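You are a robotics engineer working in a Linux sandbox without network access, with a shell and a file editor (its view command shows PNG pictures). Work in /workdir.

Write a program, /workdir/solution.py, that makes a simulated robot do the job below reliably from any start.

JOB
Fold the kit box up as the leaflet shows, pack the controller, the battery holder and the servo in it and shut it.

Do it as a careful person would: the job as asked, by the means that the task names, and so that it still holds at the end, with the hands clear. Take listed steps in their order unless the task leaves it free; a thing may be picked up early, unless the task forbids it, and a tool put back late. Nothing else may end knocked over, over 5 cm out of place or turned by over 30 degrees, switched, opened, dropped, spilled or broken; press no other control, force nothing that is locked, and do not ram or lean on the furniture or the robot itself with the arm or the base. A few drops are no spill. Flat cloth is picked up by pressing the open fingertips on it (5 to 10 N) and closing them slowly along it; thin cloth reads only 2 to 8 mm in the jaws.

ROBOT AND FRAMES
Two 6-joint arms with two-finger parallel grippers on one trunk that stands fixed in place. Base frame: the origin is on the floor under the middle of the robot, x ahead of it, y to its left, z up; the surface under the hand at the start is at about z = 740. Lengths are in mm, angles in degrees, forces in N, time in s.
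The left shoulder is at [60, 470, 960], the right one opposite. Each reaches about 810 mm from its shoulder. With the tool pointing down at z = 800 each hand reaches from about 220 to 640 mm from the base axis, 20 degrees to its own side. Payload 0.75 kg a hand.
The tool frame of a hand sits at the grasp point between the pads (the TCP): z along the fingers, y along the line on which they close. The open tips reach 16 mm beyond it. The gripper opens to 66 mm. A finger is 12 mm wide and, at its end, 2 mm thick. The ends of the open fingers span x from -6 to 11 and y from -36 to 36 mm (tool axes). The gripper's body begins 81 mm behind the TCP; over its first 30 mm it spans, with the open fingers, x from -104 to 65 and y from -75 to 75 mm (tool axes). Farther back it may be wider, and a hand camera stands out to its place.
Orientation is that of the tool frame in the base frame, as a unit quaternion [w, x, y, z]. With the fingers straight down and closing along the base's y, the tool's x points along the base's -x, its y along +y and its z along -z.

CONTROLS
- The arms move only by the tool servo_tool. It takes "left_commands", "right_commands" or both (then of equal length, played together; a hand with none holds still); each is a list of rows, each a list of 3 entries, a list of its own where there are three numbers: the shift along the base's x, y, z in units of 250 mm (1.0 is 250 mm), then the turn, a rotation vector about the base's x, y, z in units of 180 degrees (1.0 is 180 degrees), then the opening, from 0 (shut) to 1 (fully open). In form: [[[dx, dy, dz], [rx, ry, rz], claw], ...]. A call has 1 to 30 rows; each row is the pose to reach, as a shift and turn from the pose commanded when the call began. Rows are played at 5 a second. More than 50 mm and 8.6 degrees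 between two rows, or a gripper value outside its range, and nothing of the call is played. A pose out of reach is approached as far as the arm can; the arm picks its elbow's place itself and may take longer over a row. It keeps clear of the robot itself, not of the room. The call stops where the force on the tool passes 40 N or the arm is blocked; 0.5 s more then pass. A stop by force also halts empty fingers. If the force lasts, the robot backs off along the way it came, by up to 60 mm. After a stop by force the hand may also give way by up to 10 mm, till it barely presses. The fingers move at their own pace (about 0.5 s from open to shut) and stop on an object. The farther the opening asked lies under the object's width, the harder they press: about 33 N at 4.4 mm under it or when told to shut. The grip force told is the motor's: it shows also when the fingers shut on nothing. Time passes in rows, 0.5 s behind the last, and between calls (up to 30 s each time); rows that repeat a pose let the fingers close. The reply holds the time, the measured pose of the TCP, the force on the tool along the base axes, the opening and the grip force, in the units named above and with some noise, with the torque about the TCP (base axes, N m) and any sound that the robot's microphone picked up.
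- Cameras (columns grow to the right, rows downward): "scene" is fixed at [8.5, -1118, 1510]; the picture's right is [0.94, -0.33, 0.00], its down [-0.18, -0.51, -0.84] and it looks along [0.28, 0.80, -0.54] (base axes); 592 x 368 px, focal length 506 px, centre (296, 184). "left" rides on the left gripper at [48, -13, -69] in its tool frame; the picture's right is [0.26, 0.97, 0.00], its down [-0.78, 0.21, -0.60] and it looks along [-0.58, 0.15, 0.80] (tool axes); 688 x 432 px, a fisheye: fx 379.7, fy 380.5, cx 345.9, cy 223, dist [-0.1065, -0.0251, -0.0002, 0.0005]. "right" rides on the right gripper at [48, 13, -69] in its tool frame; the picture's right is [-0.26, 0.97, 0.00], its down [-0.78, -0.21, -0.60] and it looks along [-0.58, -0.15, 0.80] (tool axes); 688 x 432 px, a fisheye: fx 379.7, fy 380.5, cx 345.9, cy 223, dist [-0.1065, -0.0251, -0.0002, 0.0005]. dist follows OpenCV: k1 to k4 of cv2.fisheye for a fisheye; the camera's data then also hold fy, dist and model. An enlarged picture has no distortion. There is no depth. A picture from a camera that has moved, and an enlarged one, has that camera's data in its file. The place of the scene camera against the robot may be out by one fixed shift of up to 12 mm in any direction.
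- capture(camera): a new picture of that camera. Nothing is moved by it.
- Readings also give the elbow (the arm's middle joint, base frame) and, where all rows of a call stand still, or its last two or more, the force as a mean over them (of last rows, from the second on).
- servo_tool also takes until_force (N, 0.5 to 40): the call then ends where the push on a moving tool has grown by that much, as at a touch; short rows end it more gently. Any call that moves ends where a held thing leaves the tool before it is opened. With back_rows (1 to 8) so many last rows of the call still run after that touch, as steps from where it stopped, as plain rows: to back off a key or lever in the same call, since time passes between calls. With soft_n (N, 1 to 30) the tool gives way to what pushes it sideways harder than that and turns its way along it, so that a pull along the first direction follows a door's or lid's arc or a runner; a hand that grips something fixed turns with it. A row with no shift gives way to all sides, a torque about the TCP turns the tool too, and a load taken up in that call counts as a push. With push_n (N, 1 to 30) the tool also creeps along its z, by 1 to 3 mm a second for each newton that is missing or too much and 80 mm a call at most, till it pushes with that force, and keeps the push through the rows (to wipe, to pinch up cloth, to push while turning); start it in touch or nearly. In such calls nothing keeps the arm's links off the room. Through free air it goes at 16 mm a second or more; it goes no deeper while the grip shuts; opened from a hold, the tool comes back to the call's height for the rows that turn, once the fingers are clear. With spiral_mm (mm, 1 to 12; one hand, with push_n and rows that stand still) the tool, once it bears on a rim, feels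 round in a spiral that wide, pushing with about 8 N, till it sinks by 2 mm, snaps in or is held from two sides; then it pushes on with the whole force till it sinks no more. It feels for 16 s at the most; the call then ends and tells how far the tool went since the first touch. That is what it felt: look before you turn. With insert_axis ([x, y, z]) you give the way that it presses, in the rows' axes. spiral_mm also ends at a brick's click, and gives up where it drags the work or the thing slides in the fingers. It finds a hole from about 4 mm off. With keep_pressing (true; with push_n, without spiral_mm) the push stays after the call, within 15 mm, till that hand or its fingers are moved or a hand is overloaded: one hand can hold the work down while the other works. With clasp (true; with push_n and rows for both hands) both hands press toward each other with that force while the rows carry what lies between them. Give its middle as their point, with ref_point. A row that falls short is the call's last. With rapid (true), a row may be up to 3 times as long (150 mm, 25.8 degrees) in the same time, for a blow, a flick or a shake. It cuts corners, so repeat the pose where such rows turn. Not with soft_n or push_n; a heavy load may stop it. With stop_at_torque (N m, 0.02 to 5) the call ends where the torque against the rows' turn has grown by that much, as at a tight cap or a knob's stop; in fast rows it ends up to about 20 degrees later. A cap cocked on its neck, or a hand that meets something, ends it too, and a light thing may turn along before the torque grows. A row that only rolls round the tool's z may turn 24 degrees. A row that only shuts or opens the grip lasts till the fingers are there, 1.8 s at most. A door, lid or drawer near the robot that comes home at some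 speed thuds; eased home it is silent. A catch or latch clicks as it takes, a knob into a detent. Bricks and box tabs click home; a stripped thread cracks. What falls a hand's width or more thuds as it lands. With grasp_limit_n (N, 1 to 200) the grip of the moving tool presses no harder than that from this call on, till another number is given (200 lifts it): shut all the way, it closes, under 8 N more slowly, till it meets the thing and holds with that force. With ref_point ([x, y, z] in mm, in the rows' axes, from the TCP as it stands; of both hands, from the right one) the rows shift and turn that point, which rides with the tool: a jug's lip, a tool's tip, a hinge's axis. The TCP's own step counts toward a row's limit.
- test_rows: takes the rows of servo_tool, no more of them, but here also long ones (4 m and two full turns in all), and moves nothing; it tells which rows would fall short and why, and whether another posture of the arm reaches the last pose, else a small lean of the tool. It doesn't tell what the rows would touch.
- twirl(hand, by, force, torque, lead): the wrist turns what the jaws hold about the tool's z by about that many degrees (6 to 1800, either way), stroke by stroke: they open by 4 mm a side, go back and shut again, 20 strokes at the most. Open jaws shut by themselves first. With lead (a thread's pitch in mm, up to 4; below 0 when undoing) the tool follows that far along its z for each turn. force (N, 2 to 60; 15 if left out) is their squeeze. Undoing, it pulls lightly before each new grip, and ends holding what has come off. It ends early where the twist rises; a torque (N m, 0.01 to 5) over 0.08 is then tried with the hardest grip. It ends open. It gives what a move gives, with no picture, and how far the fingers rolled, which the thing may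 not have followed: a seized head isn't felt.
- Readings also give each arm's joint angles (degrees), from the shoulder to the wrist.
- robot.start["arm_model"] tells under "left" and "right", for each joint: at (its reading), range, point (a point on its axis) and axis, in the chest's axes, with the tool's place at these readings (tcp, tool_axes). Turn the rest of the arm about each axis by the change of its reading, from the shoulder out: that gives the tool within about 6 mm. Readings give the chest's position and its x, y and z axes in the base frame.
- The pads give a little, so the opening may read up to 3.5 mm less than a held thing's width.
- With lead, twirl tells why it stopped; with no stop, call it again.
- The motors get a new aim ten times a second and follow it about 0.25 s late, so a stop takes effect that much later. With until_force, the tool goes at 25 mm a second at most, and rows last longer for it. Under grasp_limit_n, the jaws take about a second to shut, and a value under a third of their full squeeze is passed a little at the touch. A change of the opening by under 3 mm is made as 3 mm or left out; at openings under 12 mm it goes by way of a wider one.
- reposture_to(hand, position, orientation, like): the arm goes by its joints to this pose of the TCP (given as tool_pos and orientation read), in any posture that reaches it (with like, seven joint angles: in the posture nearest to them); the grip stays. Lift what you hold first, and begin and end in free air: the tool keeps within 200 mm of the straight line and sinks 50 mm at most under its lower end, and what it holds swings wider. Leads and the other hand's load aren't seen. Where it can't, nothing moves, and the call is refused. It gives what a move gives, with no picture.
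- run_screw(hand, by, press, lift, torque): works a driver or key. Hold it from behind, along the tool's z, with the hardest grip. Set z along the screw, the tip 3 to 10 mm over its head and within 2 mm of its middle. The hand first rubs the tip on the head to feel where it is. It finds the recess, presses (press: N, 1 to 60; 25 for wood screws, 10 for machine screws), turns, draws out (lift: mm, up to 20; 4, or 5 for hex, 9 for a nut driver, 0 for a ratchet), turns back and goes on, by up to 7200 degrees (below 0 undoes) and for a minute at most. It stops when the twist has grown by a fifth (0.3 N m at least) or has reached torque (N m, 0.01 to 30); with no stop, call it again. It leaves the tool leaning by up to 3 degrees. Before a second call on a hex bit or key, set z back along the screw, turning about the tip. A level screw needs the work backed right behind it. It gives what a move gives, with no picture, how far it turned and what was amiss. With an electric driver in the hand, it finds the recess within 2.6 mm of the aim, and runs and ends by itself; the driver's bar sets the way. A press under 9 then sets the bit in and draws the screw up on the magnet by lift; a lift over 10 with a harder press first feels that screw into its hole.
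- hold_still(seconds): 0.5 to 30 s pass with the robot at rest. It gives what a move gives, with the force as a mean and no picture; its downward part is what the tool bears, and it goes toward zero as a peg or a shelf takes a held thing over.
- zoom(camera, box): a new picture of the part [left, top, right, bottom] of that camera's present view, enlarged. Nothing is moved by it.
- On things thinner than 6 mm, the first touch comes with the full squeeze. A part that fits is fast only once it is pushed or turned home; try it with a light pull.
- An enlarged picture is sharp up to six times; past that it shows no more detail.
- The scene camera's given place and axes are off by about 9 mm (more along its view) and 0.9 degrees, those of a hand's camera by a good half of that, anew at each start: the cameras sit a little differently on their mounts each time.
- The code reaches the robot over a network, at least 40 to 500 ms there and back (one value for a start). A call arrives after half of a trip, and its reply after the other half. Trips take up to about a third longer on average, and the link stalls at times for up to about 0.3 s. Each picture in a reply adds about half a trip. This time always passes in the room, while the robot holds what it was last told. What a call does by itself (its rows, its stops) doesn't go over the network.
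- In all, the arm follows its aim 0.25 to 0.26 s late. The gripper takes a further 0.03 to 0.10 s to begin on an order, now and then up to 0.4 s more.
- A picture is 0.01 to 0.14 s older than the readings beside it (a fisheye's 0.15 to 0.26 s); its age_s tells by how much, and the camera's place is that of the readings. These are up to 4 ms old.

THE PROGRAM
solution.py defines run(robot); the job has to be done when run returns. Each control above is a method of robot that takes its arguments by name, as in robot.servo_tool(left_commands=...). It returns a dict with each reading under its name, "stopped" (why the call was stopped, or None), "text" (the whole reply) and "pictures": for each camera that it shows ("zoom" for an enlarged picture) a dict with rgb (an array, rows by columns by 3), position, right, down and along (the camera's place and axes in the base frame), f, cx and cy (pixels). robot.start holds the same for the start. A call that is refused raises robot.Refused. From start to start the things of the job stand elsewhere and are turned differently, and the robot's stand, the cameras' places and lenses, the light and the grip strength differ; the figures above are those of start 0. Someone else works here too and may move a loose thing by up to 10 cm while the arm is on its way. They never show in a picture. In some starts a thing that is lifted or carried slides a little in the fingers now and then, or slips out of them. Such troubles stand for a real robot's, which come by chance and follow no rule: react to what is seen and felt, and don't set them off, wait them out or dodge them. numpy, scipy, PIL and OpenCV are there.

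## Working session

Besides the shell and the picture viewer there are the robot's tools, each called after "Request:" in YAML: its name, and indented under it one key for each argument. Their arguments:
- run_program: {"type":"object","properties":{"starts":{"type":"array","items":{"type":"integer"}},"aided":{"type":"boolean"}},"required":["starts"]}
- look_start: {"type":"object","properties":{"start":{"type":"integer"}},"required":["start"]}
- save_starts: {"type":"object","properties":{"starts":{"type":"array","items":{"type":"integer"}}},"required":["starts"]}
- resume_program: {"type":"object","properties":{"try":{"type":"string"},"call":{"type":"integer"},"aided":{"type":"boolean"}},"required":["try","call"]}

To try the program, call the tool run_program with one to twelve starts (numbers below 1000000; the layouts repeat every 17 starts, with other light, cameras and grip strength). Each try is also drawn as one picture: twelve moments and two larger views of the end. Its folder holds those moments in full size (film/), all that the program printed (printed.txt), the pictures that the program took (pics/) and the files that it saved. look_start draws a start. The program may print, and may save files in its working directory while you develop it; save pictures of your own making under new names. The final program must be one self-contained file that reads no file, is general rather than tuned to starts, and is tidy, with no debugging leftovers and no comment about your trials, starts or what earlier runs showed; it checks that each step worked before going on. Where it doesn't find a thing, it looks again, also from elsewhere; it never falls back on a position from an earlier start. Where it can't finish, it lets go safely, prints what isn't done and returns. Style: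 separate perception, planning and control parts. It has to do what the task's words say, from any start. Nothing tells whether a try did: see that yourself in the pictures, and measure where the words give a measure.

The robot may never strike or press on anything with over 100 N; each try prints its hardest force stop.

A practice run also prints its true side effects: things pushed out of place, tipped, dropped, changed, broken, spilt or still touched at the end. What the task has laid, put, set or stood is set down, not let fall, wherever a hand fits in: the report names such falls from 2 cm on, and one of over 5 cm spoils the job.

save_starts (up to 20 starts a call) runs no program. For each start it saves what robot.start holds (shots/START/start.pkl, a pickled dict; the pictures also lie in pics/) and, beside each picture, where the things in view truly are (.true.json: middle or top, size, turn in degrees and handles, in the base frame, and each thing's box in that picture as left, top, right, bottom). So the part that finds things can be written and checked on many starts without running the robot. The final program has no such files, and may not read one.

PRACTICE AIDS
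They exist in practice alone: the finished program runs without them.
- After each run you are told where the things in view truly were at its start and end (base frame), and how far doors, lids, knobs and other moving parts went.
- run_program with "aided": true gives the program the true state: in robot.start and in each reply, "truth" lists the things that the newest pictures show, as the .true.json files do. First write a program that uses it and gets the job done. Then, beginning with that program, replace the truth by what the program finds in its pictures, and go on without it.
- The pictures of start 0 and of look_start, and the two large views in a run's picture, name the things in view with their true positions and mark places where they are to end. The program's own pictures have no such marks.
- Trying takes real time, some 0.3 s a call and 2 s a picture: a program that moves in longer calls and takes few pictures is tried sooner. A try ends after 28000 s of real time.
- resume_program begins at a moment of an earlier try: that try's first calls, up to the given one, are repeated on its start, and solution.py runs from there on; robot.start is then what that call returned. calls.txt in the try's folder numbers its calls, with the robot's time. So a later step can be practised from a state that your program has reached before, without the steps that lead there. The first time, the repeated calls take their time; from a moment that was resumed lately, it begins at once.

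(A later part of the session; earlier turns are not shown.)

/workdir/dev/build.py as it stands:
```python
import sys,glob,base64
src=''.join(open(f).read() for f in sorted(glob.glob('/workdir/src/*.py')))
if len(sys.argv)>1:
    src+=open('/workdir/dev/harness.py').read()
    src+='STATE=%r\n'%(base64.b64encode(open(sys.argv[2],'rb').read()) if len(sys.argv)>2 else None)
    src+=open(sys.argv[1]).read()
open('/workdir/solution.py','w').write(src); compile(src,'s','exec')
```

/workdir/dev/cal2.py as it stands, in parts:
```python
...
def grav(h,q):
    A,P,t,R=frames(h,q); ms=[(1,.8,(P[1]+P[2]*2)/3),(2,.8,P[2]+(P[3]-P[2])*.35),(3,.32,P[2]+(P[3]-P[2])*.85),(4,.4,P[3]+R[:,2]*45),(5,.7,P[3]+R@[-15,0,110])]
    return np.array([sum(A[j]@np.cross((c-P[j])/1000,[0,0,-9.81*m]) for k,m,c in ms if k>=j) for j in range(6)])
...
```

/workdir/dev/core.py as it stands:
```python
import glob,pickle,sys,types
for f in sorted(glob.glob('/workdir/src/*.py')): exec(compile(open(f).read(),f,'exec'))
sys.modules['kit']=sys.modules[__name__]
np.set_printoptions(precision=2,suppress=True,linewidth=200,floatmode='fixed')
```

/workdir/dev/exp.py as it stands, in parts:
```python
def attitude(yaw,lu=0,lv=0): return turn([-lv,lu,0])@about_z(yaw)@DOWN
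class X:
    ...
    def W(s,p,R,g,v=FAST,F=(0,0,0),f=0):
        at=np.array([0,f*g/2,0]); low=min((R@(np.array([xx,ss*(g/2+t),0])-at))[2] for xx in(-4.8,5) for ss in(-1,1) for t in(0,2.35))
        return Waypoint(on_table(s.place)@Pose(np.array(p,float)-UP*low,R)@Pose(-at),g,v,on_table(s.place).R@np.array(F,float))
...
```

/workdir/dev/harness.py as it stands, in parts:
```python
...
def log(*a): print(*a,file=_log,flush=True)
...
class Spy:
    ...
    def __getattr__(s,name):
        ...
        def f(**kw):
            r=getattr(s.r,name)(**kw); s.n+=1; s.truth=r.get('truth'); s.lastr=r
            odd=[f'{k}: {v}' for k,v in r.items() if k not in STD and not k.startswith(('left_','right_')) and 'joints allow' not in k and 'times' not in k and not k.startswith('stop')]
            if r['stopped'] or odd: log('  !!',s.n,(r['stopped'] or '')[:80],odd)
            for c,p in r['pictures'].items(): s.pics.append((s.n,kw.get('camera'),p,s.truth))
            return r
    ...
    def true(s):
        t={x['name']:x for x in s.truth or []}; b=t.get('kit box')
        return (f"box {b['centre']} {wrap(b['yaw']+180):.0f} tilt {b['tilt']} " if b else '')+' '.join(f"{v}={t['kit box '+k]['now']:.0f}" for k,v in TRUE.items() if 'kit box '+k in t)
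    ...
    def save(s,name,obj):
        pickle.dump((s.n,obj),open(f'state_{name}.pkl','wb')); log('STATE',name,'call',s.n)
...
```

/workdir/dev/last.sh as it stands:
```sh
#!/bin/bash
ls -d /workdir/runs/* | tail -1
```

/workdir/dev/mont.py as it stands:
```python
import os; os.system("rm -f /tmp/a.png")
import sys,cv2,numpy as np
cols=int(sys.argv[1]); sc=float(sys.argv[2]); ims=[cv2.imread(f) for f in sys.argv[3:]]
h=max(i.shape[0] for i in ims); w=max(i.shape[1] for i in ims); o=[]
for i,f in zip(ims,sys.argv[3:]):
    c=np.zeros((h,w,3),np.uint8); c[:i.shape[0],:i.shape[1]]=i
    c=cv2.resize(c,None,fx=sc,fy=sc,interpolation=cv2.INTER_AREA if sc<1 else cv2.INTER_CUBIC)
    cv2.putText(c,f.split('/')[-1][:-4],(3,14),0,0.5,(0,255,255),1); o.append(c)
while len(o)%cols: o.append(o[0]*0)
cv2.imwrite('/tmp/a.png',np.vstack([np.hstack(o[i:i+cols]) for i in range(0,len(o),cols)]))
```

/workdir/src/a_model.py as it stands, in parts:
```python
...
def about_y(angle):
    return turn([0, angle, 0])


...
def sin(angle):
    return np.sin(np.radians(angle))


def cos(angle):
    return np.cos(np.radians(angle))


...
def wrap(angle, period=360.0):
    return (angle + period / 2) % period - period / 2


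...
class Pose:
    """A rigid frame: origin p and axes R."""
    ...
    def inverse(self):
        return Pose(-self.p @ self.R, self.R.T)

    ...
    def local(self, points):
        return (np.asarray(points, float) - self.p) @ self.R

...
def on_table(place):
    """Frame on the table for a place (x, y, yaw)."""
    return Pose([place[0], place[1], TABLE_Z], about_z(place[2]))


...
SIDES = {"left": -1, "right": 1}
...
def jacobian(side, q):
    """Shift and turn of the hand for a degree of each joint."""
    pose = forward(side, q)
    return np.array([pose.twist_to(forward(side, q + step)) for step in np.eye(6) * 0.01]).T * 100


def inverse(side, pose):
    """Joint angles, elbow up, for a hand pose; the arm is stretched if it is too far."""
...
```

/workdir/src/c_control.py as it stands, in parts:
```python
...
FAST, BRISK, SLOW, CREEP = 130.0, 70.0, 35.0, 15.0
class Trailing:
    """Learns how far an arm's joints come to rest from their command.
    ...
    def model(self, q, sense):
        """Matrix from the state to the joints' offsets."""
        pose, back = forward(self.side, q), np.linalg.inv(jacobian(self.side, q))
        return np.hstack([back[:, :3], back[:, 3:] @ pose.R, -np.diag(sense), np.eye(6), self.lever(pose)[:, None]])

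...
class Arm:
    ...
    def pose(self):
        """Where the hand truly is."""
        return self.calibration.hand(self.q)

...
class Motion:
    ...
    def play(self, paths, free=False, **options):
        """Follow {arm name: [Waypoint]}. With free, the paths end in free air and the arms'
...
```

```bash
cd /workdir && d=$(sh dev/last.sh); cat $d/log.txt; python3 dev/mont.py 3 0.45 $d/s*_*.png
```

```text
  18 right at [ 115.4 -102.1   14.1] err [-2.6 -3.1 -1.8] [-0.1  0.4 -0. ] F [-4.  -4.3  4.6] w 60.0 0.1
  18 left at [ -0.4 249.9 131.5] err [-0.4 -0.1  0.6] [-0.3  0.4 -0.1] F [-20.3   5.4  -1.7] w 66.0 0.0
  19 right at [ 115.5 -102.2    2. ] err [-2.5 -3.2  1.1] [-0.1  0.5  0.2] F [-4.7 -7.4 17.6] w 60.5 1.4
down box [351.0, -104.0, 741.0] -23 tilt 0 fs=0 nfe=-0 ffe=-0 nbe=0 fbe=0 front=-0 top=-0 inner=-0 back=0 lid=0 fw=0
  21 right at [ 113.5 -101.8    1.9] err [-4.5 -2.8  1.1] [-0.2  0.9  0.4] F [ -9.3 -12.9  18.2] w 55.5 3.4
close box [352.0, -104.0, 741.0] -23 tilt 0 fs=0 nfe=-0 ffe=-0 nbe=0 fbe=0 front=-0 top=-0 inner=-0 back=0 lid=-0 fw=0
  23 right at [ 114.  -101.5    1.9] err [-4.  -2.5  1.1] [-0.1  0.7  0.2] F [-3.7 -4.  20.5] w 54.0 12.6
close box [352.0, -104.0, 741.0] -23 tilt 0 fs=0 nfe=-0 ffe=-0 nbe=0 fbe=0 front=-0 top=-0 inner=-0 back=0 lid=-0 fw=0
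  25 right at [ 116.5 -100.8    1.1] err [-1.5 -1.8  0.2] [-0.   0.2 -0.3] F [-7.4 -9.6 15.4] w 45.0 3.6
close box [350.0, -103.0, 742.0] -23 tilt 0 fs=-0 nfe=-0 ffe=-0 nbe=0 fbe=0 front=-0 top=-0 inner=-0 back=0 lid=0 fw=0
  27 right at [ 116.8 -100.8    1. ] err [-1.1 -1.8  0.1] [-0.   0.2 -0.3] F [-5.1 -6.9 15.3] w 44.5 19.4
close box [350.0, -103.0, 742.0] -23 tilt 0 fs=-0 nfe=-0 ffe=-0 nbe=0 fbe=0 front=-0 top=-0 inner=-0 back=-0 lid=0 fw=0
  29 right at [ 116.5 -100.     4.7] err [-0.4 -1.  -0.1] [ 0.3  0.4 -0.2] F [ 6.7 10.3 -1.9] w 44.5 19.9
roll box [351.0, -103.0, 741.0] -23 tilt 0 fs=9 nfe=0 ffe=0 nbe=0 fbe=-1 front=0 top=-0 inner=-0 back=0 lid=-0 fw=0
  31 right at [114.  -99.3  11.4] err [-1.1 -0.3 -0.1] [ 0.   0.3 -0.2] F [ 4.4  8.5 -6.1] w 44.5 20.3
roll box [351.0, -102.0, 742.0] -23 tilt 0 fs=24 nfe=0 ffe=0 nbe=0 fbe=-0 front=0 top=-0 inner=-0 back=0 lid=-0 fw=0
  33 right at [109.4 -99.6  17.2] err [-1.2 -0.6 -2.1] [ 0.2  0.4 -0.2] F [-0.4  0.4  7.9] w 44.5 19.1
roll box [351.0, -102.0, 742.0] -23 tilt 0 fs=44 nfe=0 ffe=0 nbe=0 fbe=-1 front=0 top=-0 inner=-0 back=-0 lid=0 fw=0
  35 right at [107.7 -99.1  31.5] err [ 0.3 -0.1 -1. ] [ 0.2  0.1 -0.3] F [  5.4  11.1 -10. ] w 56.5 0.1
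off box [343.0, -98.0, 751.0] -24 tilt 4 fs=20 nfe=0 ffe=0 nbe=0 fbe=-0 front=0 top=0 inner=-0 back=-1 lid=-0 fw=0
```

View /tmp/a.png

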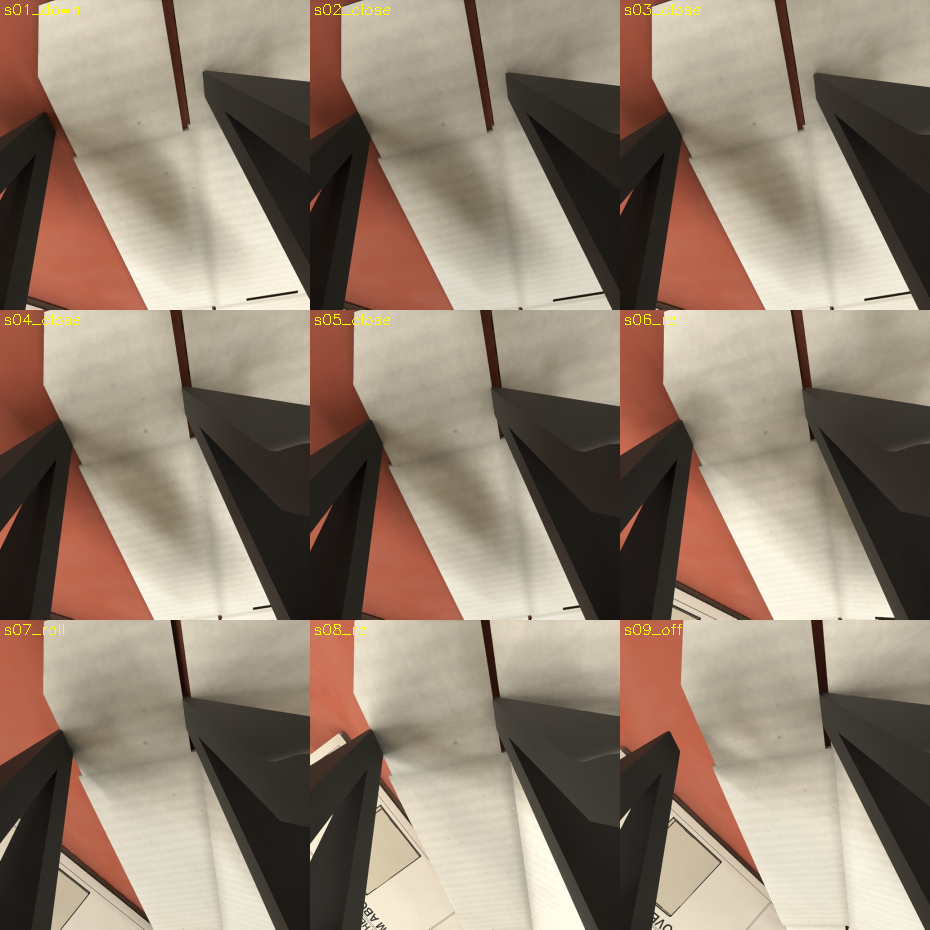

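```bash
cd /workdir
cat dev/e1.py > dev/exp.py; cat >> dev/exp.py <<'E'
def exp(x,W,robot):
    s=1; V=-99
    def P(u,z,roll,g,F=0,v=SLOW,o=None): 
        w=W((s*u,V,z),about_y(s*roll)@attitude(90,0,0),g,v,(0,0,-F),f=s); return w if o is None else w._replace(opening=o)
    def sn(l):
        p=robot.capture(camera='right')['pictures']['right']; robot.k+=1; cv2.imwrite(f's{robot.k:02d}_{l}.png',p['rgb'][...,::-1]); log(l,robot.true()[:60])
    def go(*p): x.m.play(dict(right=list(p))); a=x.m.arms['right']; log('   ',on_table(x.place).local(a.pose.p),a.force,a.width,robot.lastr['right_finger_force'])
    N=4; RL=attitude(-90,-10,28)
    x.go(True,right=[P(88,40,1.5,60,0,FAST),P(88,22,1.5,60)],left=[W((0,70,30),RL,0)])
    x.go(True,right=[P(88,12,1.5,60)],left=[W((0,70,15),RL,0,SLOW)])
    x.go(right=[P(88,1,1.5,60),P(88,0,1.5,60,N),P(88,0,1.5,60,N)]+[P(88,0,1.5,60,N,o=41)]*3); sn('close')
    x.go(left=[W((0,70,3),RL,0,SLOW),W((0,70,2),RL,0,SLOW,(0,0,-6))])
    go(P(94.7,0,0,45,3,o=41),P(94.7,1,-22,45,3,BRISK,o=41),P(94.7,2,-45,45,3,BRISK,o=41)); sn('roll')
    go(P(94.7,2,-45,45,0,o=48),P(88,12,-45,45,0,o=48),P(88,14,-30,64,0)); sn('off')
    V=-50
    go(P(86,30,0,64,0,BRISK)); sn('over')
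    for g in(44,36,26,14,0):
        go(P(89,4,0,min(60,g+22)),P(89,2,0,min(60,g+22),N)); sn('rest')
        go(*[P(89,2,0,g+2,N+3,o=g)]*3); sn('close')
        go(P(90,2,-20,g+2,N+3,BRISK,o=g),P(90,2,-40,g+2,N+3,BRISK,o=g)); sn('roll')
        go(P(90,2,-25,g+2,N,BRISK,o=g),P(89,4,-20,g+14,0,BRISK))
    go(P(80,5,0,50)); sn('rest'); robot.hold_still(seconds=20); sn('later')
E
python3 dev/build.py dev/exp.py runs/017_start7/state_setup.pkl
```

```text
(no output)
```

Request:
resume_program:
  try: "017_start7"
  call: 17
  aided: true

```text
start 7: the program ran to its end; ended at 112 s after 50 calls; force stops 0; side effects: kit box is still touched; picture: runs/020_start7/film.png
truly, at the start (base frame, mm): kit box middle [351.0, -104.0, 741.0], turned 157.0 degrees; controller middle [344.0, 179.0, 750.0], turned 138.0 degrees; kit box inside top [351.0, -106.0, 743.0], turned 157.0 degrees; battery holder middle [517.0, 268.0, 750.0], turned -95.0 degrees; servo middle [356.0, 290.0, 750.0], turned -73.0 degrees; kit box right side middle [244.0, -58.0, 741.0], turned to 0.0 degrees (shut 90.0, open 0.0); kit box right front ear middle [289.0, 45.0, 741.0], turned to -0.0 degrees (shut 90.0, open 0.0); kit box front wall middle [396.0, -1.0, 741.0], turned to -0.0 degrees (shut 90.0, open 0.0); kit box right back ear middle [200.0, -160.0, 741.0], turned to 0.0 degrees (shut 90.0, open 0.0); kit box wall top middle [407.0, 25.0, 741.0], turned to -0.0 degrees (shut 90.0, open 0.0); kit box back wall middle [307.0, -207.0, 741.0], turned to -0.0 degrees (shut 90.0, open 0.0); kit box inner wall middle [419.0, 51.0, 741.0], turned to -0.0 degrees (shut 90.0, open 0.0); kit box left side middle [459.0, -151.0, 741.0], turned to 0.0 degrees (shut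 90.0, open 0.0); kit box left front ear middle [503.0, -47.0, 741.0], turned to -0.0 degrees (shut 90.0, open 0.0); kit box left back ear middle [414.0, -253.0, 741.0], turned to 0.0 degrees (shut 90.0, open 0.0); kit box right lid wing middle [165.0, -266.0, 741.0], turned to 0.0 degrees (shut 90.0, open 0.0)
truly, at the end (base frame, mm): kit box middle [351.0, -101.0, 741.0], turned 157.0 degrees; controller middle [344.0, 179.0, 750.0], turned 138.0 degrees; kit box inside top [350.0, -103.0, 743.0], turned 157.0 degrees; battery holder middle [517.0, 268.0, 750.0], turned -95.0 degrees; servo middle [356.0, 290.0, 750.0], turned -73.0 degrees; kit box front wall middle [395.0, 2.0, 742.0], turned to 0.4 degrees (shut 90.0, open 0.0); kit box left side middle [445.0, -142.0, 765.0], turned to 64.6 degrees (shut 90.0, open 0.0); kit box left back ear middle [401.0, -244.0, 765.0], turned to 0.4 degrees (shut 90.0, open 0.0); kit box wall top middle [406.0, 28.0, 742.0], turned to -0.1 degrees (shut 90.0, open 0.0); kit box inner wall middle [417.0, 54.0, 742.0], turned to -0.0 degrees (shut 90.0, open 0.0); kit box left front ear middle [489.0, -38.0, 765.0], turned to -0.1 degrees (shut 90.0, open 0.0); kit box back wall middle [306.0, -205.0, 741.0], turned to 0.0 degrees (shut 90.0, open 0.0); kit box right front ear middle [287.0, 48.0, 742.0], turned to 0.4 degrees (shut 90.0, open 0.0); kit box right side middle [243.0, -55.0, 742.0], turned to 0.2 degrees (shut 90.0, open 0.0); kit box left lid wing middle [361.0, -348.0, 742.0], turned to 0.1 degrees (shut 90.0, open 0.0); kit box lid middle [264.0, -303.0, 742.0], turned to -0.0 degrees (shut 90.0, open 0.0)
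truly, parts that move: kit box right side turns from 90 (shut) to 0 (open) degrees: 0 at the start, 0 to 0.2 on the way, 0.2 at the end; kit box right front ear turns from 90 (shut) to 0 (open) degrees: -0 at the start, -0 to 1 on the way, 0.4 at the end; kit box front wall turns from 90 (shut) to 0 (open) degrees: -0 at the start, -0 to 1 on the way, 0.4 at the end; kit box right back ear turns from 90 (shut) to 0 (open) degrees: 0 at the start, 0 to 0 on the way, 0 at the end; kit box wall top turns from 90 (shut) to 0 (open) degrees: -0 at the start, -0.1 to -0 on the way, -0.1 at the end; kit box back wall turns from 90 (shut) to 0 (open) degrees: -0 at the start, -0.1 to 0.2 on the way, 0 at the end; kit box inner wall turns from 90 (shut) to 0 (open) degrees: -0 at the start, -0 to -0 on the way, -0 at the end; kit box left side turns from 90 (shut) to 0 (open) degrees: 0 at the start, 0 to 123.4 on the way, 64.6 at the end
```

```bash
cd /workdir && d=$(sh dev/last.sh); cat $d/log.txt; python3 dev/mont.py 6 0.3 $d/s*_*.png
```

```text
  18 right at [ 115.1 -103.    20.5] err [-2.9 -4.  -2.3] [-0.3  0.6 -0. ] F [-6.  -7.2  4.6] w 60.0 0.1
  18 left at [-0.5 68.9 33.5] err [-0.5 -1.1  0.7] [-0.3 -0.1 -0.4] F [-16.    9.7   5.2] w 0.0 25.7
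  19 right at [ 115.5 -102.7   10.2] err [-2.5 -3.7 -2.7] [-0.3  0.6 -0. ] F [-7.1 -9.4  5.8] w 60.0 0.1
  19 left at [ 0.  69.6 18.4] err [ 0.  -0.4  0.7] [-0.  -0.2 -0.1] F [-16.1   9.3   4.7] w 0.0 25.6
  20 right at [ 116.1 -100.1    1.4] err [-1.8 -1.1  0.5] [ 0.1  0.4 -0. ] F [-6.1 -8.8 13.9] w 44.5 22.4
close box [350.0, -103.0, 742.0] -23 tilt 0 ns=0 fs=-0 nfe=-0 ffe=
  22 left at [ 0.1 68.5  5.5] err [ 0.1 -1.5  0.7] [-0.2 -0.1 -0.2] F [-14.5   9.7  15.2] w 0.0 26.0
    [108.2 -99.6  16.9] [-1.4  1.8  9. ] 44.5 20.1
roll box [350.0, -103.0, 742.0] -23 tilt 0 ns=0 fs=44 nfe=0 ffe=0
    [115.1 -96.9  30.7] [-1.1 -0.4 -8.6] 64.0 0.0
off box [350.0, -103.0, 741.0] -23 tilt 0 ns=0 fs=19 nfe=1 ffe=0
    [116.7 -50.1  31.8] [-13.1  -8.3   1.6] 64.0 0.1
over box [350.0, -103.0, 741.0] -23 tilt 0 ns=0 fs=19 nfe=1 ffe=0
    [118.5 -49.1   3.6] [ 4.7  4.6 15.2] 60.2 1.3
rest box [350.0, -103.0, 741.0] -23 tilt 0 ns=0 fs=19 nfe=1 ffe=0
  !! 31 stopped in row 3 (right hand): the held thing left the tool; the commanded pose  []
    [115.8 -48.9   5.1] [8.4 5.3 2.6] 43.5 6.6
close box [350.0, -103.0, 741.0] -23 tilt 0 ns=0 fs=20 nfe=1 ffe=0
    [105.9 -48.2  19.1] [-1.7  0.7 20.1] 43.5 7.0
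roll box [350.0, -103.0, 741.0] -23 tilt 0 ns=0 fs=60 nfe=1 ffe=0
    [115.6 -49.8  16.2] [-0.2  0.8 -4. ] 58.2 0.0
    [117.9 -50.3   3.8] [-9.7 -6.3 16.1] 58.5 0.7
rest box [350.0, -103.0, 741.0] -23 tilt 0 ns=0 fs=28 nfe=1 ffe=0
    [113.  -48.    5.6] [16.9  9.7  4.8] 37.2 5.4
close box [352.0, -103.0, 741.0] -23 tilt 0 ns=0 fs=36 nfe=1 ffe=-
    [103.5 -48.2  16.7] [-0.2  2.1 18.4] 37.5 6.3
roll box [352.0, -103.0, 741.0] -23 tilt 0 ns=0 fs=76 nfe=1 ffe=-
    [111.3 -49.7  14.2] [-3.4 -3.4 -5.5] 50.0 0.0
    [113.6 -50.3   3.8] [-14.1 -10.7  17. ] 47.2 0.4
rest box [351.0, -103.0, 741.0] -23 tilt 0 ns=0 fs=33 nfe=1 ffe=-
  !! 45 stopped in row 4 (right hand): the held thing left the tool; the commanded pose  []
    [107.  -47.6   4.2] [ 2.8 -0.2  1.3] 27.2 0.4
close box [354.0, -103.0, 741.0] -23 tilt 0 ns=0 fs=55 nfe=1 ffe=-
    [ 99.  -48.4  11.9] [ 5.1  6.6 13.9] 24.0 2.1
roll box [354.0, -103.0, 741.0] -23 tilt 0 ns=0 fs=98 nfe=1 ffe=-
    [106.3 -50.3  11.7] [ 0.4 -0.1 -6.3] 40.0 0.2
    [106.4 -49.7   3.9] [-9.2 -7.5 16.2] 35.8 0.6
rest box [351.0, -102.0, 741.0] -23 tilt 0 ns=0 fs=50 nfe=1 ffe=-
  !! 52 stopped in row 4 (right hand): the held thing left the tool; the commanded pose  []
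    [ 99.9 -48.    4.2] [8.2 5.1 1.1] 12.8 1.2
close box [355.0, -103.0, 741.0] -23 tilt 0 ns=0 fs=73 nfe=0 ffe=-
    [ 95.4 -48.    7.8] [ 1.8  2.5 17.3] 13.0 1.9
roll box [355.0, -103.0, 741.0] -23 tilt 0 ns=0 fs=111 nfe=0 ffe=
    [101.7 -49.6   9.6] [ 0.1 -1.  -7.2] 27.5 0.4
    [101.1 -50.4   3.7] [-13.6 -11.4  16.7] 22.5 0.8
rest box [354.0, -103.0, 741.0] -23 tilt 0 ns=0 fs=65 nfe=0 ffe=-
    [ 95.4 -48.9   4.1] [17.   9.2  5.7] 1.8 32.7
close box [356.0, -103.0, 741.0] -23 tilt 0 ns=0 fs=90 nfe=0 ffe=-
    [ 91.9 -49.    4.1] [ 3.6  1.6 17.3] 2.0 33.2
roll box [355.0, -103.0, 741.0] -23 tilt 0 ns=0 fs=123 nfe=0 ffe=
    [ 95.8 -50.1   7.3] [ 0.4  0.3 -6.4] 14.2 0.3
    [103.  -50.4   4.1] [-12.1  -8.5   5.4] 50.2 0.1
rest box [350.0, -101.0, 741.0] -23 tilt 0 ns=0 fs=65 nfe=0 ffe=-
later box [351.0, -101.0, 741.0] -23 tilt 0 ns=0 fs=65 nfe=0 ffe=-
```

View /tmp/a.png

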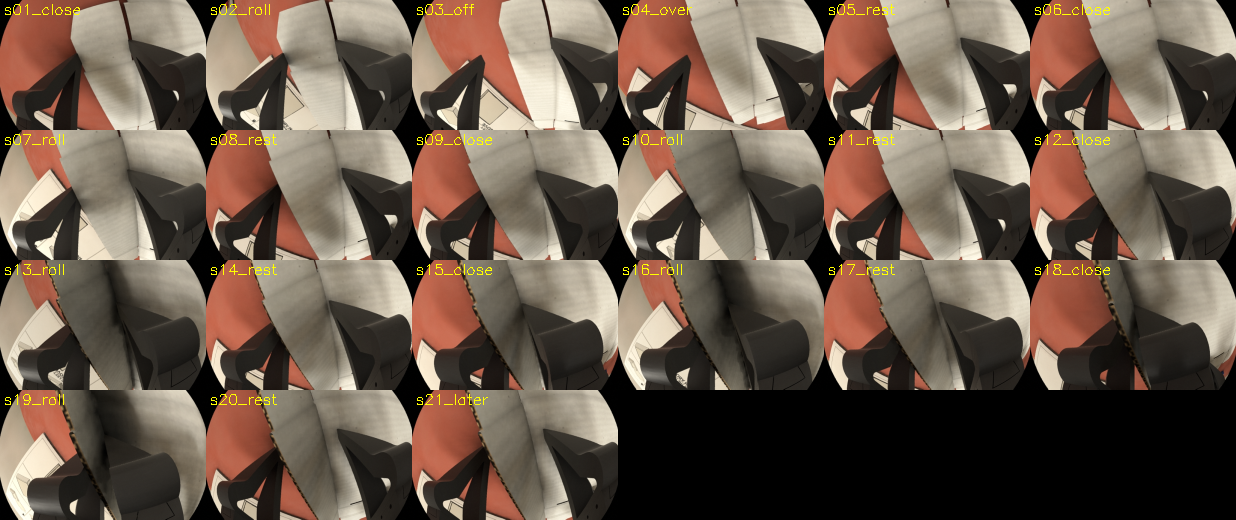

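```bash
cd /workdir && sed -i "s/(r\['stopped'\] or '')\[:80\]/(r['stopped'] or '')[:200]/" dev/harness.py && cat dev/e1.py > dev/exp.py; cat >> dev/exp.py <<'E'
def exp(x,W,robot):
    s=1; V=-99
    def P(u,z,roll,g,F=0,v=SLOW,o=None): 
        w=W((s*u,V,z),about_y(s*roll)@attitude(90,0,0),g,v,(0,0,-F),f=s); return w if o is None else w._replace(opening=o)
    def sn(l):
        p=robot.capture(camera='right')['pictures']['right']; robot.k+=1; cv2.imwrite(f's{robot.k:02d}_{l}.png',p['rgb'][...,::-1]); log(l,robot.true()[:60])
    def go(*p): x.m.play(dict(right=list(p))); a=x.m.arms['right']; B=on_table(x.place); log('   ',B.local(a.pose.p),(a.pose.p-a.goal.p)@B.R,a.force@B.R,a.width,robot.lastr['right_finger_force'])
    N=4; RL=attitude(-90,-10,30)
    x.go(True,right=[P(88,40,1.5,60,0,FAST),P(88,22,1.5,60)],left=[W((20,70,30),RL,0)])
    x.go(True,right=[P(88,12,1.5,60)],left=[W((20,70,15),RL,0,SLOW)])
    x.go(right=[P(88,1,1.5,60),P(88,0,1.5,60,N),P(88,0,1.5,60,N)]+[P(88,0,1.5,60,N,o=41)]*3); sn('close')
    x.go(left=[W((20,70,3),RL,0,SLOW),W((20,70,2),RL,0,SLOW,(0,0,-9))])
    go(P(94.7,0,0,45,3,o=41),P(94.7,1,-22,45,3,BRISK,o=41),P(94.7,2,-45,45,3,BRISK,o=41)); sn('roll')
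    robot.hold_still(seconds=20)
    go(P(94.7,2,-45,45,0,o=48),P(88,12,-45,45,0,o=48),P(88,14,-30,64,0)); sn('off')
    robot.save('a',x)
    R=attitude(90,25,-15)
    def arc(a,t=2,L=43): return W((91.5+L*cos(a),-10,2+L*sin(a)),R,66,BRISK,(-t*sin(a),0,t*cos(a)),f=-1)
    go(W((150,-10,25),attitude(90,0,-15),66,BRISK,f=-1),W((148,-10,4),R,66,BRISK,f=-1),arc(3,0)); sn('under')
    lo=15
    for top in(60,90,120,140,160,175):
        go(*[arc(a) for a in np.linspace(lo,top,7)]); sn('top')
        lo=top/2-15; go(*[arc(a,0) for a in np.linspace(top,lo,7)]); sn('back')
    go(*[arc(a) for a in np.linspace(lo,top,7)],arc(178,6)); sn('top'); robot.hold_still(seconds=20)
    go(*[arc(a,0) for a in np.linspace(top,lo,7)]); sn('back'); robot.hold_still(seconds=20); sn('later')
E
python3 dev/build.py dev/exp.py runs/017_start7/state_setup.pkl
```

```text
(no output)
```

Request:
resume_program:
  try: "017_start7"
  call: 17
  aided: true

```text
start 7: the program ran to its end; ended at 137 s after 43 calls; force stops 0; side effects: kit box is still touched; picture: runs/021_start7/film.png
truly, at the start (base frame, mm): kit box middle [351.0, -104.0, 741.0], turned 157.0 degrees; controller middle [344.0, 179.0, 750.0], turned 138.0 degrees; kit box inside top [351.0, -106.0, 743.0], turned 157.0 degrees; battery holder middle [517.0, 268.0, 750.0], turned -95.0 degrees; servo middle [356.0, 290.0, 750.0], turned -73.0 degrees; kit box right side middle [244.0, -58.0, 741.0], turned to 0.0 degrees (shut 90.0, open 0.0); kit box right front ear middle [289.0, 45.0, 741.0], turned to -0.0 degrees (shut 90.0, open 0.0); kit box front wall middle [396.0, -1.0, 741.0], turned to -0.0 degrees (shut 90.0, open 0.0); kit box right back ear middle [200.0, -160.0, 741.0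], turned to 0.0 degrees (shut 90.0, open 0.0); kit box wall top middle [407.0, 25.0, 741.0], turned to -0.0 degrees (shut 90.0, open 0.0); kit box back wall middle [307.0, -207.0, 741.0], turned to -0.0 degrees (shut 90.0, open 0.0); kit box inner wall middle [419.0, 51.0, 741.0], turned to -0.0 degrees (shut 90.0, open 0.0); kit box left side middle [459.0, -151.0, 741.0], turned to 0.0 degrees (shut 90.0, open 0.0); kit box left front ear middle [503.0, -47.0, 741.0], turned to -0.0 degrees (shut 90.0, open 0.0); kit box left back ear middle [414.0, -253.0, 741.0], turned to 0.0 degrees (shut 90.0, open 0.0); kit box right lid wing middle [165.0, -266.0, 741.0], turned to 0.0 degrees (shut 90.0, open 0.0)
truly, at the end (base frame, mm): kit box middle [349.0, -105.0, 741.0], turned 156.0 degrees; controller middle [344.0, 179.0, 750.0], turned 138.0 degrees; kit box inside top [349.0, -107.0, 743.0], turned 156.0 degrees; battery holder middle [517.0, 268.0, 750.0], turned -95.0 degrees; servo middle [356.0, 290.0, 750.0], turned -73.0 degrees; kit box front wall middle [395.0, -3.0, 742.0], turned to 0.3 degrees (shut 90.0, open 0.0); kit box left side middle [430.0, -141.0, 767.0], turned to 96.5 degrees (shut 90.0, open 0.0); kit box wall top middle [407.0, 24.0, 742.0], turned to -0.0 degrees (shut 90.0, open 0.0); kit box left front ear middle [492.0, -55.0, 769.0], turned to -45.2 degrees (shut 90.0, open 0.0); kit box inner wall middle [419.0, 50.0, 742.0], turned to -0.0 degrees (shut 90.0, open 0.0); kit box left back ear middle [406.0, -244.0, 769.0], turned to -45.2 degrees (shut 90.0, open 0.0); kit box right front ear middle [289.0, 45.0, 742.0], turned to 1.2 degrees (shut 90.0, open 0.0); kit box back wall middle [304.0, -208.0, 742.0], turned to 0.1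 degrees (shut 90.0, open 0.0); kit box right side middle [242.0, -57.0, 742.0], turned to 0.1 degrees (shut 90.0, open 0.0); kit box left lid wing middle [356.0, -352.0, 742.0], turned to 0.1 degrees (shut 90.0, open 0.0); kit box right back ear middle [197.0, -159.0, 742.0], turned to 0.0 degrees (shut 90.0, open 0.0)
truly, parts that move: kit box right side turns from 90 (shut) to 0 (open) degrees: 0 at the start, 0 to 0.1 on the way, 0.1 at the end; kit box right front ear turns from 90 (shut) to 0 (open) degrees: -0 at the start, -0 to 1.3 on the way, 1.2 at the end; kit box front wall turns from 90 (shut) to 0 (open) degrees: -0 at the start, -0 to 0.9 on the way, 0.3 at the end; kit box right back ear turns from 90 (shut) to 0 (open) degrees: 0 at the start, 0 to 0 on the way, 0 at the end; kit box wall top turns from 90 (shut) to 0 (open) degrees: -0 at the start, -0 to -0 on the way, -0 at the end; kit box back wall turns from 90 (shut) to 0 (open) degrees: -0 at the start, -0.4 to 0.1 on the way, 0.1 at the end; kit box inner wall turns from 90 (shut) to 0 (open) degrees: -0 at the start, -0 to -0 on the way, -0 at the end; kit box left side turns from 90 (shut) to 0 (open) degrees: 0 at the start, -0.1 to 161.2 on the way, 96.5 at the end
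```

```bash
cd /workdir && d=$(sh dev/last.sh); cat $d/log.txt; python3 dev/mont.py 6 0.3 $d/s*_*.png
```

```text
  18 right at [ 115.1 -102.7   20.7] err [-2.9 -3.7 -2.2] [-0.4  0.6 -0.3] F [-6.2 -7.5  4.5] w 60.0 0.1
  18 left at [20.2 70.9 33.1] err [0.2 0.9 0.2] [-0.1 -0.1  0.1] F [-17.5   9.2   5.3] w 0.0 25.7
  19 right at [ 115.7 -102.5   10.6] err [-2.3 -3.5 -2.3] [-0.5  0.7 -0.3] F [-6.2 -9.1  5. ] w 60.0 0.0
  19 left at [20.5 70.6 17.6] err [ 0.5  0.6 -0.2] [-0.1 -0.1  0.1] F [-17.6   9.    6.9] w 0.0 25.8
  20 right at [116.3 -99.5   1. ] err [-1.7 -0.5  0.2] [ 0.1  0.1 -0. ] F [-0.3  1.3 14.1] w 44.5 20.2
close box [350.0, -104.0, 742.0] -23 tilt 0 ns=0 fs=-0 nfe=0 ffe=0
  22 left at [20.5 70.6  5.6] err [0.5 0.6 0.7] [-0.  -0.1 -0.1] F [-11.2   5.6  18.8] w 0.0 26.2
    [108.3 -99.3  17. ] [-2.3 -0.3 -2.6] [-0.7 -0.2  7.3] 44.5 20.1
roll box [350.0, -104.0, 742.0] -23 tilt 0 ns=0 fs=43 nfe=0 ffe=0
    [114.6 -97.2  30.4] [-1.1  1.8 -0.8] [-1.  -0.2 -8.8] 64.0 0.0
off box [349.0, -105.0, 741.0] -24 tilt 0 ns=0 fs=23 nfe=1 ffe=0
STATE a call 27
    [105.7 -11.4  19.9] [ 1.2  0.5 -0.4] [11.6 13.4 -6.5] 64.0 0.0
under box [350.0, -105.0, 741.0] -24 tilt 0 ns=0 fs=23 nfe=1 ffe=0
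    [ 83.9 -13.1  50.3] [ 0.8 -1.2 -5. ] [ 15.1  16.6 -10.7] 64.5 2.0
top box [349.0, -105.0, 742.0] -24 tilt 0 ns=0 fs=61 nfe=1 ffe=0
    [104.9 -11.5  30.4] [1.7 0.4 1.2] [-10.2 -13.    5.7] 64.0 0.0
back box [349.0, -105.0, 741.0] -24 tilt 0 ns=0 fs=28 nfe=1 ffe=0
    [ 65.6 -13.5  58. ] [ 4.  -1.6 -3. ] [14.9 16.4 -8.6] 64.5 2.2
top box [349.0, -105.0, 742.0] -24 tilt 0 ns=0 fs=88 nfe=1 ffe=0
    [ 99.9 -12.3  40.7] [ 1.1 -0.5  1.2] [-10.  -11.6   4.5] 64.0 0.0
back box [349.0, -105.0, 742.0] -24 tilt 0 ns=0 fs=43 nfe=1 ffe=0
    [ 45.9 -14.   53. ] [ 5.8 -2.2 -2.3] [14.2 14.  -6.2] 64.5 2.5
top box [349.0, -105.0, 741.0] -24 tilt 0 ns=0 fs=117 nfe=1 ffe=
    [ 92.  -11.8  50. ] [0.1 0.1 1.5] [-11.6 -13.1   3. ] 64.0 0.1
back box [349.0, -105.0, 741.0] -24 tilt 0 ns=0 fs=59 nfe=1 ffe=0
    [ 33.4 -12.9  45.2] [ 4.8 -1.1 -0.4] [8.6 5.9 7.1] 63.8 0.1
top box [349.0, -105.0, 741.0] -24 tilt 0 ns=0 fs=137 nfe=1 ffe=
    [ 86.2 -12.4  54.2] [-0.1 -0.6  1. ] [-11.  -12.3   3.4] 64.0 0.1
back box [349.0, -105.0, 741.0] -24 tilt 0 ns=0 fs=70 nfe=1 ffe=-
    [ 32.8 -10.9  41.3] [11.6  1.   8.5] [ 7.6 -1.4 14.8] 63.8 0.1
top box [349.0, -105.0, 741.0] -24 tilt 0 ns=0 fs=142 nfe=1 ffe=
    [ 80.  -11.9  57.8] [ 0.2 -0.1  0.8] [-10.4 -12.6   3.1] 64.0 0.1
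back box [349.0, -105.0, 741.0] -24 tilt 0 ns=0 fs=76 nfe=1 ffe=-
    [32.9 -8.3 36.9] [14.1  3.6 15.1] [ 7.4 -4.8 24.2] 65.2 0.1
top box [349.0, -105.0, 741.0] -24 tilt 0 ns=0 fs=147 nfe=1 ffe=
    [ 74.6 -12.3  59.9] [ 0.1 -0.5  0.9] [-11.4 -12.6   3.4] 66.0 0.0
back box [349.0, -105.0, 741.0] -24 tilt 0 ns=0 fs=82 nfe=1 ffe=-
    [30.1 -8.5 36.5] [11.5  3.4 16.9] [  2.4 -10.7  30.9] 64.5 0.2
top box [349.0, -105.0, 741.0] -24 tilt 0 ns=0 fs=150 nfe=1 ffe=
    [ 74.2 -11.7  60.3] [-0.3  0.2  1.3] [ -9.5 -12.7   2.9] 66.0 0.0
back box [349.0, -105.0, 741.0] -24 tilt 0 ns=0 fs=97 nfe=1 ffe=-
later box [349.0, -105.0, 741.0] -24 tilt 0 ns=0 fs=96 nfe=1 ffe=-
```

View /tmp/a.png

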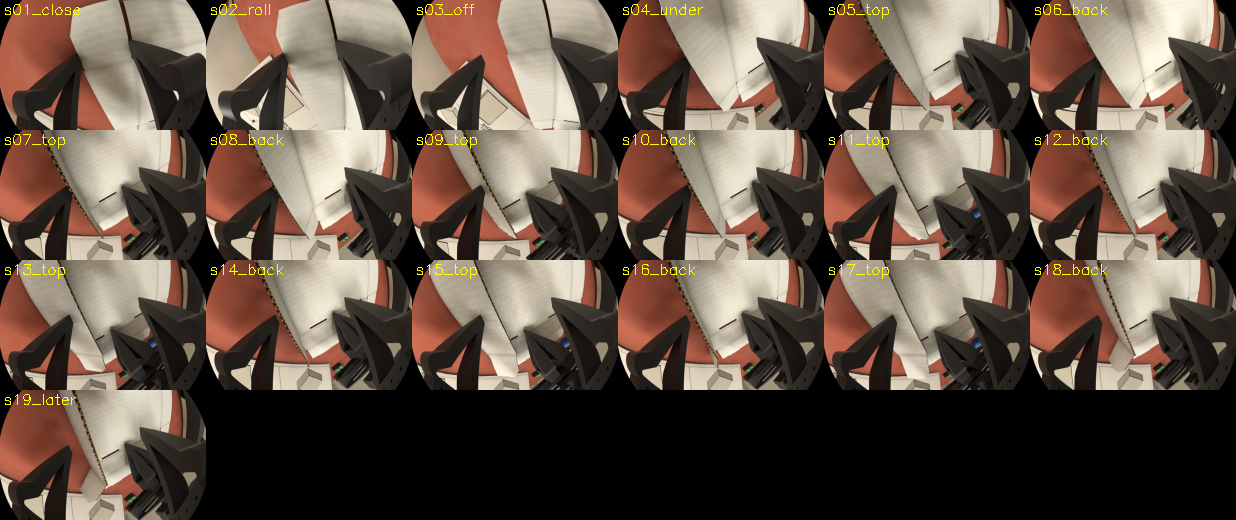

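```bash
cd /workdir
cd dev && cat > id4.py <<'E'
from core import *
from cal2 import grav
runs=['015_start14','015_start48']
S=[]
for run in runs:
  D=pickle.load(open(f'../runs/{run}/rec.pkl','rb'))
  for n,s in SIDES.items():
    E=[d for d in D if d['n']==n]; E=[d for k,d in enumerate(E) if k==0 or not np.allclose(d['cmd'][0],E[k-1]['cmd'][0])]; S.append((n,s,E))
for st in(14,31):
  D=pickle.load(open(f'/workdir/runs/010_start{st}/id.pkl','rb'))
  for n,s in SIDES.items(): S.append((n,s,[d for d in D if d['n']==n and d['tag']!='touch']))
for n,s,E in S:
    T=Trailing(s); last=None
    for d in E:
        d['J']=jacobian(s,d['q']); d['B']=np.linalg.inv(d['J']); d['y']=wrap(d['q']-inverse(s,Pose(*d['cmd']))); g=grav(n,d['q'])
        d['H']=np.hstack([T.model(d['q'],d['sense'])[:,:18],np.diag(g)[:,1:],-np.diag(g*d['sense'])[:,1:3]]); d['dq']=np.abs(d['q']-last) if last is not None else np.ones(6)*30; last=d['q']; d['fast']=d['dq'].sum()>60
def ev(p,show=False):
    p=np.exp(p); out=[]
    for n,s,E in S:
        x=np.r_[0,0,6,0,0,0,.17,1.0,.5,.15,.3,.25,np.zeros(6),.1,.1,0,0,0,0,0]; P=np.diag(np.r_[3,3,6,[.2]*3,p[10],p[11],p[12],[p[13]]*3,[p[14]]*6,p[15],p[15],[p[16]]*3,p[17],p[17]]**2)
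        for k,d in enumerate(E):
            P[12:18,12:18]+=np.diag(d['dq']*np.r_[[p[5]]*3,[p[6]]*3]**2); P[:3,:3]+=np.eye(3)*(p[7]**2*d['dq'].sum()+p[8]**2)
            H=d['H']; R=(d['B']@np.diag([p[0]**2]*3+[p[1]**2]*3)@d['B'].T+np.diag(np.r_[p[2],p[3],p[3],[p[4]]*3]**2))*(p[9] if d['fast'] else 1)
            e=d['y']-H@x; K=P@H.T@np.linalg.inv(H@P@H.T+R); x=x+K@e; P=P-K@H@P
            if k>8: out.append((*(d['J']@e),d['fast']))
        if show: print(x)
    return np.array(out)
p0=np.log([.5,.3,.05,.05,.1,.01,.02,.05,.1,2,.05,.15,.15,.1,.15,.04,.3,.01])
def cost(p): o=ev(p); return np.mean(np.linalg.norm(o[o[:,6]==0,:3],axis=1))+.002*np.sum((p-p0)**2)
from scipy.optimize import minimize
o=ev(p0); print(o[o[:,6]==0].std(0),o[o[:,6]==1].std(0))
r=minimize(cost,p0,method='L-BFGS-B',options=dict(maxiter=25)); o=ev(r.x,True); print(np.exp(r.x).round(3).tolist(),o[o[:,6]==0].std(0),o[o[:,6]==1].std(0))
E
time python3 id4.py
```

```text
[0.79 0.69 1.08 0.17 0.20 0.16 0.00] [0.84 0.84 0.94 0.15 0.16 0.18 0.00]
[ 0.77 -0.59  6.50  0.25 -0.32  0.08  0.16  0.37  0.56  0.13  0.15  0.23 -0.02  0.03 -0.04 -0.03 -0.05  0.01  0.13  0.10  0.39  0.06  0.04  0.07 -0.03]
[ 0.50  0.70 12.82 -0.50 -0.29  0.00  0.15  0.56  0.49  0.09  0.23  0.21  0.02  0.08 -0.02 -0.05  0.01  0.05  0.14  0.08  0.24  0.01  0.03  0.06 -0.01]
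[ 1.27 -1.01  5.83  0.20 -0.19  0.00  0.14  0.50  0.51  0.12  0.21  0.17  0.00  0.02 -0.03 -0.05 -0.04  0.02  0.13  0.10  0.31  0.07  0.00  0.06 -0.01]
[ 1.14  1.07  9.59 -0.38 -0.20 -0.02  0.17  0.56  0.55  0.14  0.23  0.20  0.05  0.06  0.05 -0.03 -0.06  0.00  0.13  0.09  0.23  0.08 -0.00  0.06 -0.02]
[ 0.93 -0.74  6.10  0.23 -0.28  0.03  0.14  0.46  0.43  0.10  0.17  0.19  0.03  0.03  0.02 -0.08 -0.03 -0.05  0.13  0.09  0.14  0.19  0.02  0.06  0.00]
[ 0.66  1.34 12.83 -0.48 -0.27 -0.08  0.19  0.58  0.41  0.12  0.25  0.22 -0.05  0.02 -0.02 -0.00  0.00  0.01  0.14  0.08  0.30 -0.09 -0.01  0.05  0.01]
[ 1.62 -0.41  5.24  0.19 -0.39  0.02  0.13  0.37  0.57  0.10  0.17  0.19  0.05  0.04  0.07 -0.05 -0.03  0.01  0.12  0.11  0.25  0.11 -0.00  0.07 -0.04]
[ 0.35 -0.47 10.34 -0.51 -0.23 -0.14  0.17  0.50  0.44  0.09  0.25  0.15 -0.02  0.02  0.02 -0.01  0.03 -0.07  0.12  0.11  0.24 -0.12 -0.01  0.06  0.00]
[0.655, 0.254, 0.054, 0.074, 0.072, 0.004, 0.008, 0.01, 0.046, 1.325, 0.038, 0.847, 0.156, 0.158, 0.086, 0.039, 0.335, 0.082] [0.70 0.63 0.85 0.16 0.18 0.15 0.00] [0.86 0.79 0.78 0.14 0.15 0.17 0.00]
real	0m13.144s
user	0m14.296s
sys	0m0.144s
```

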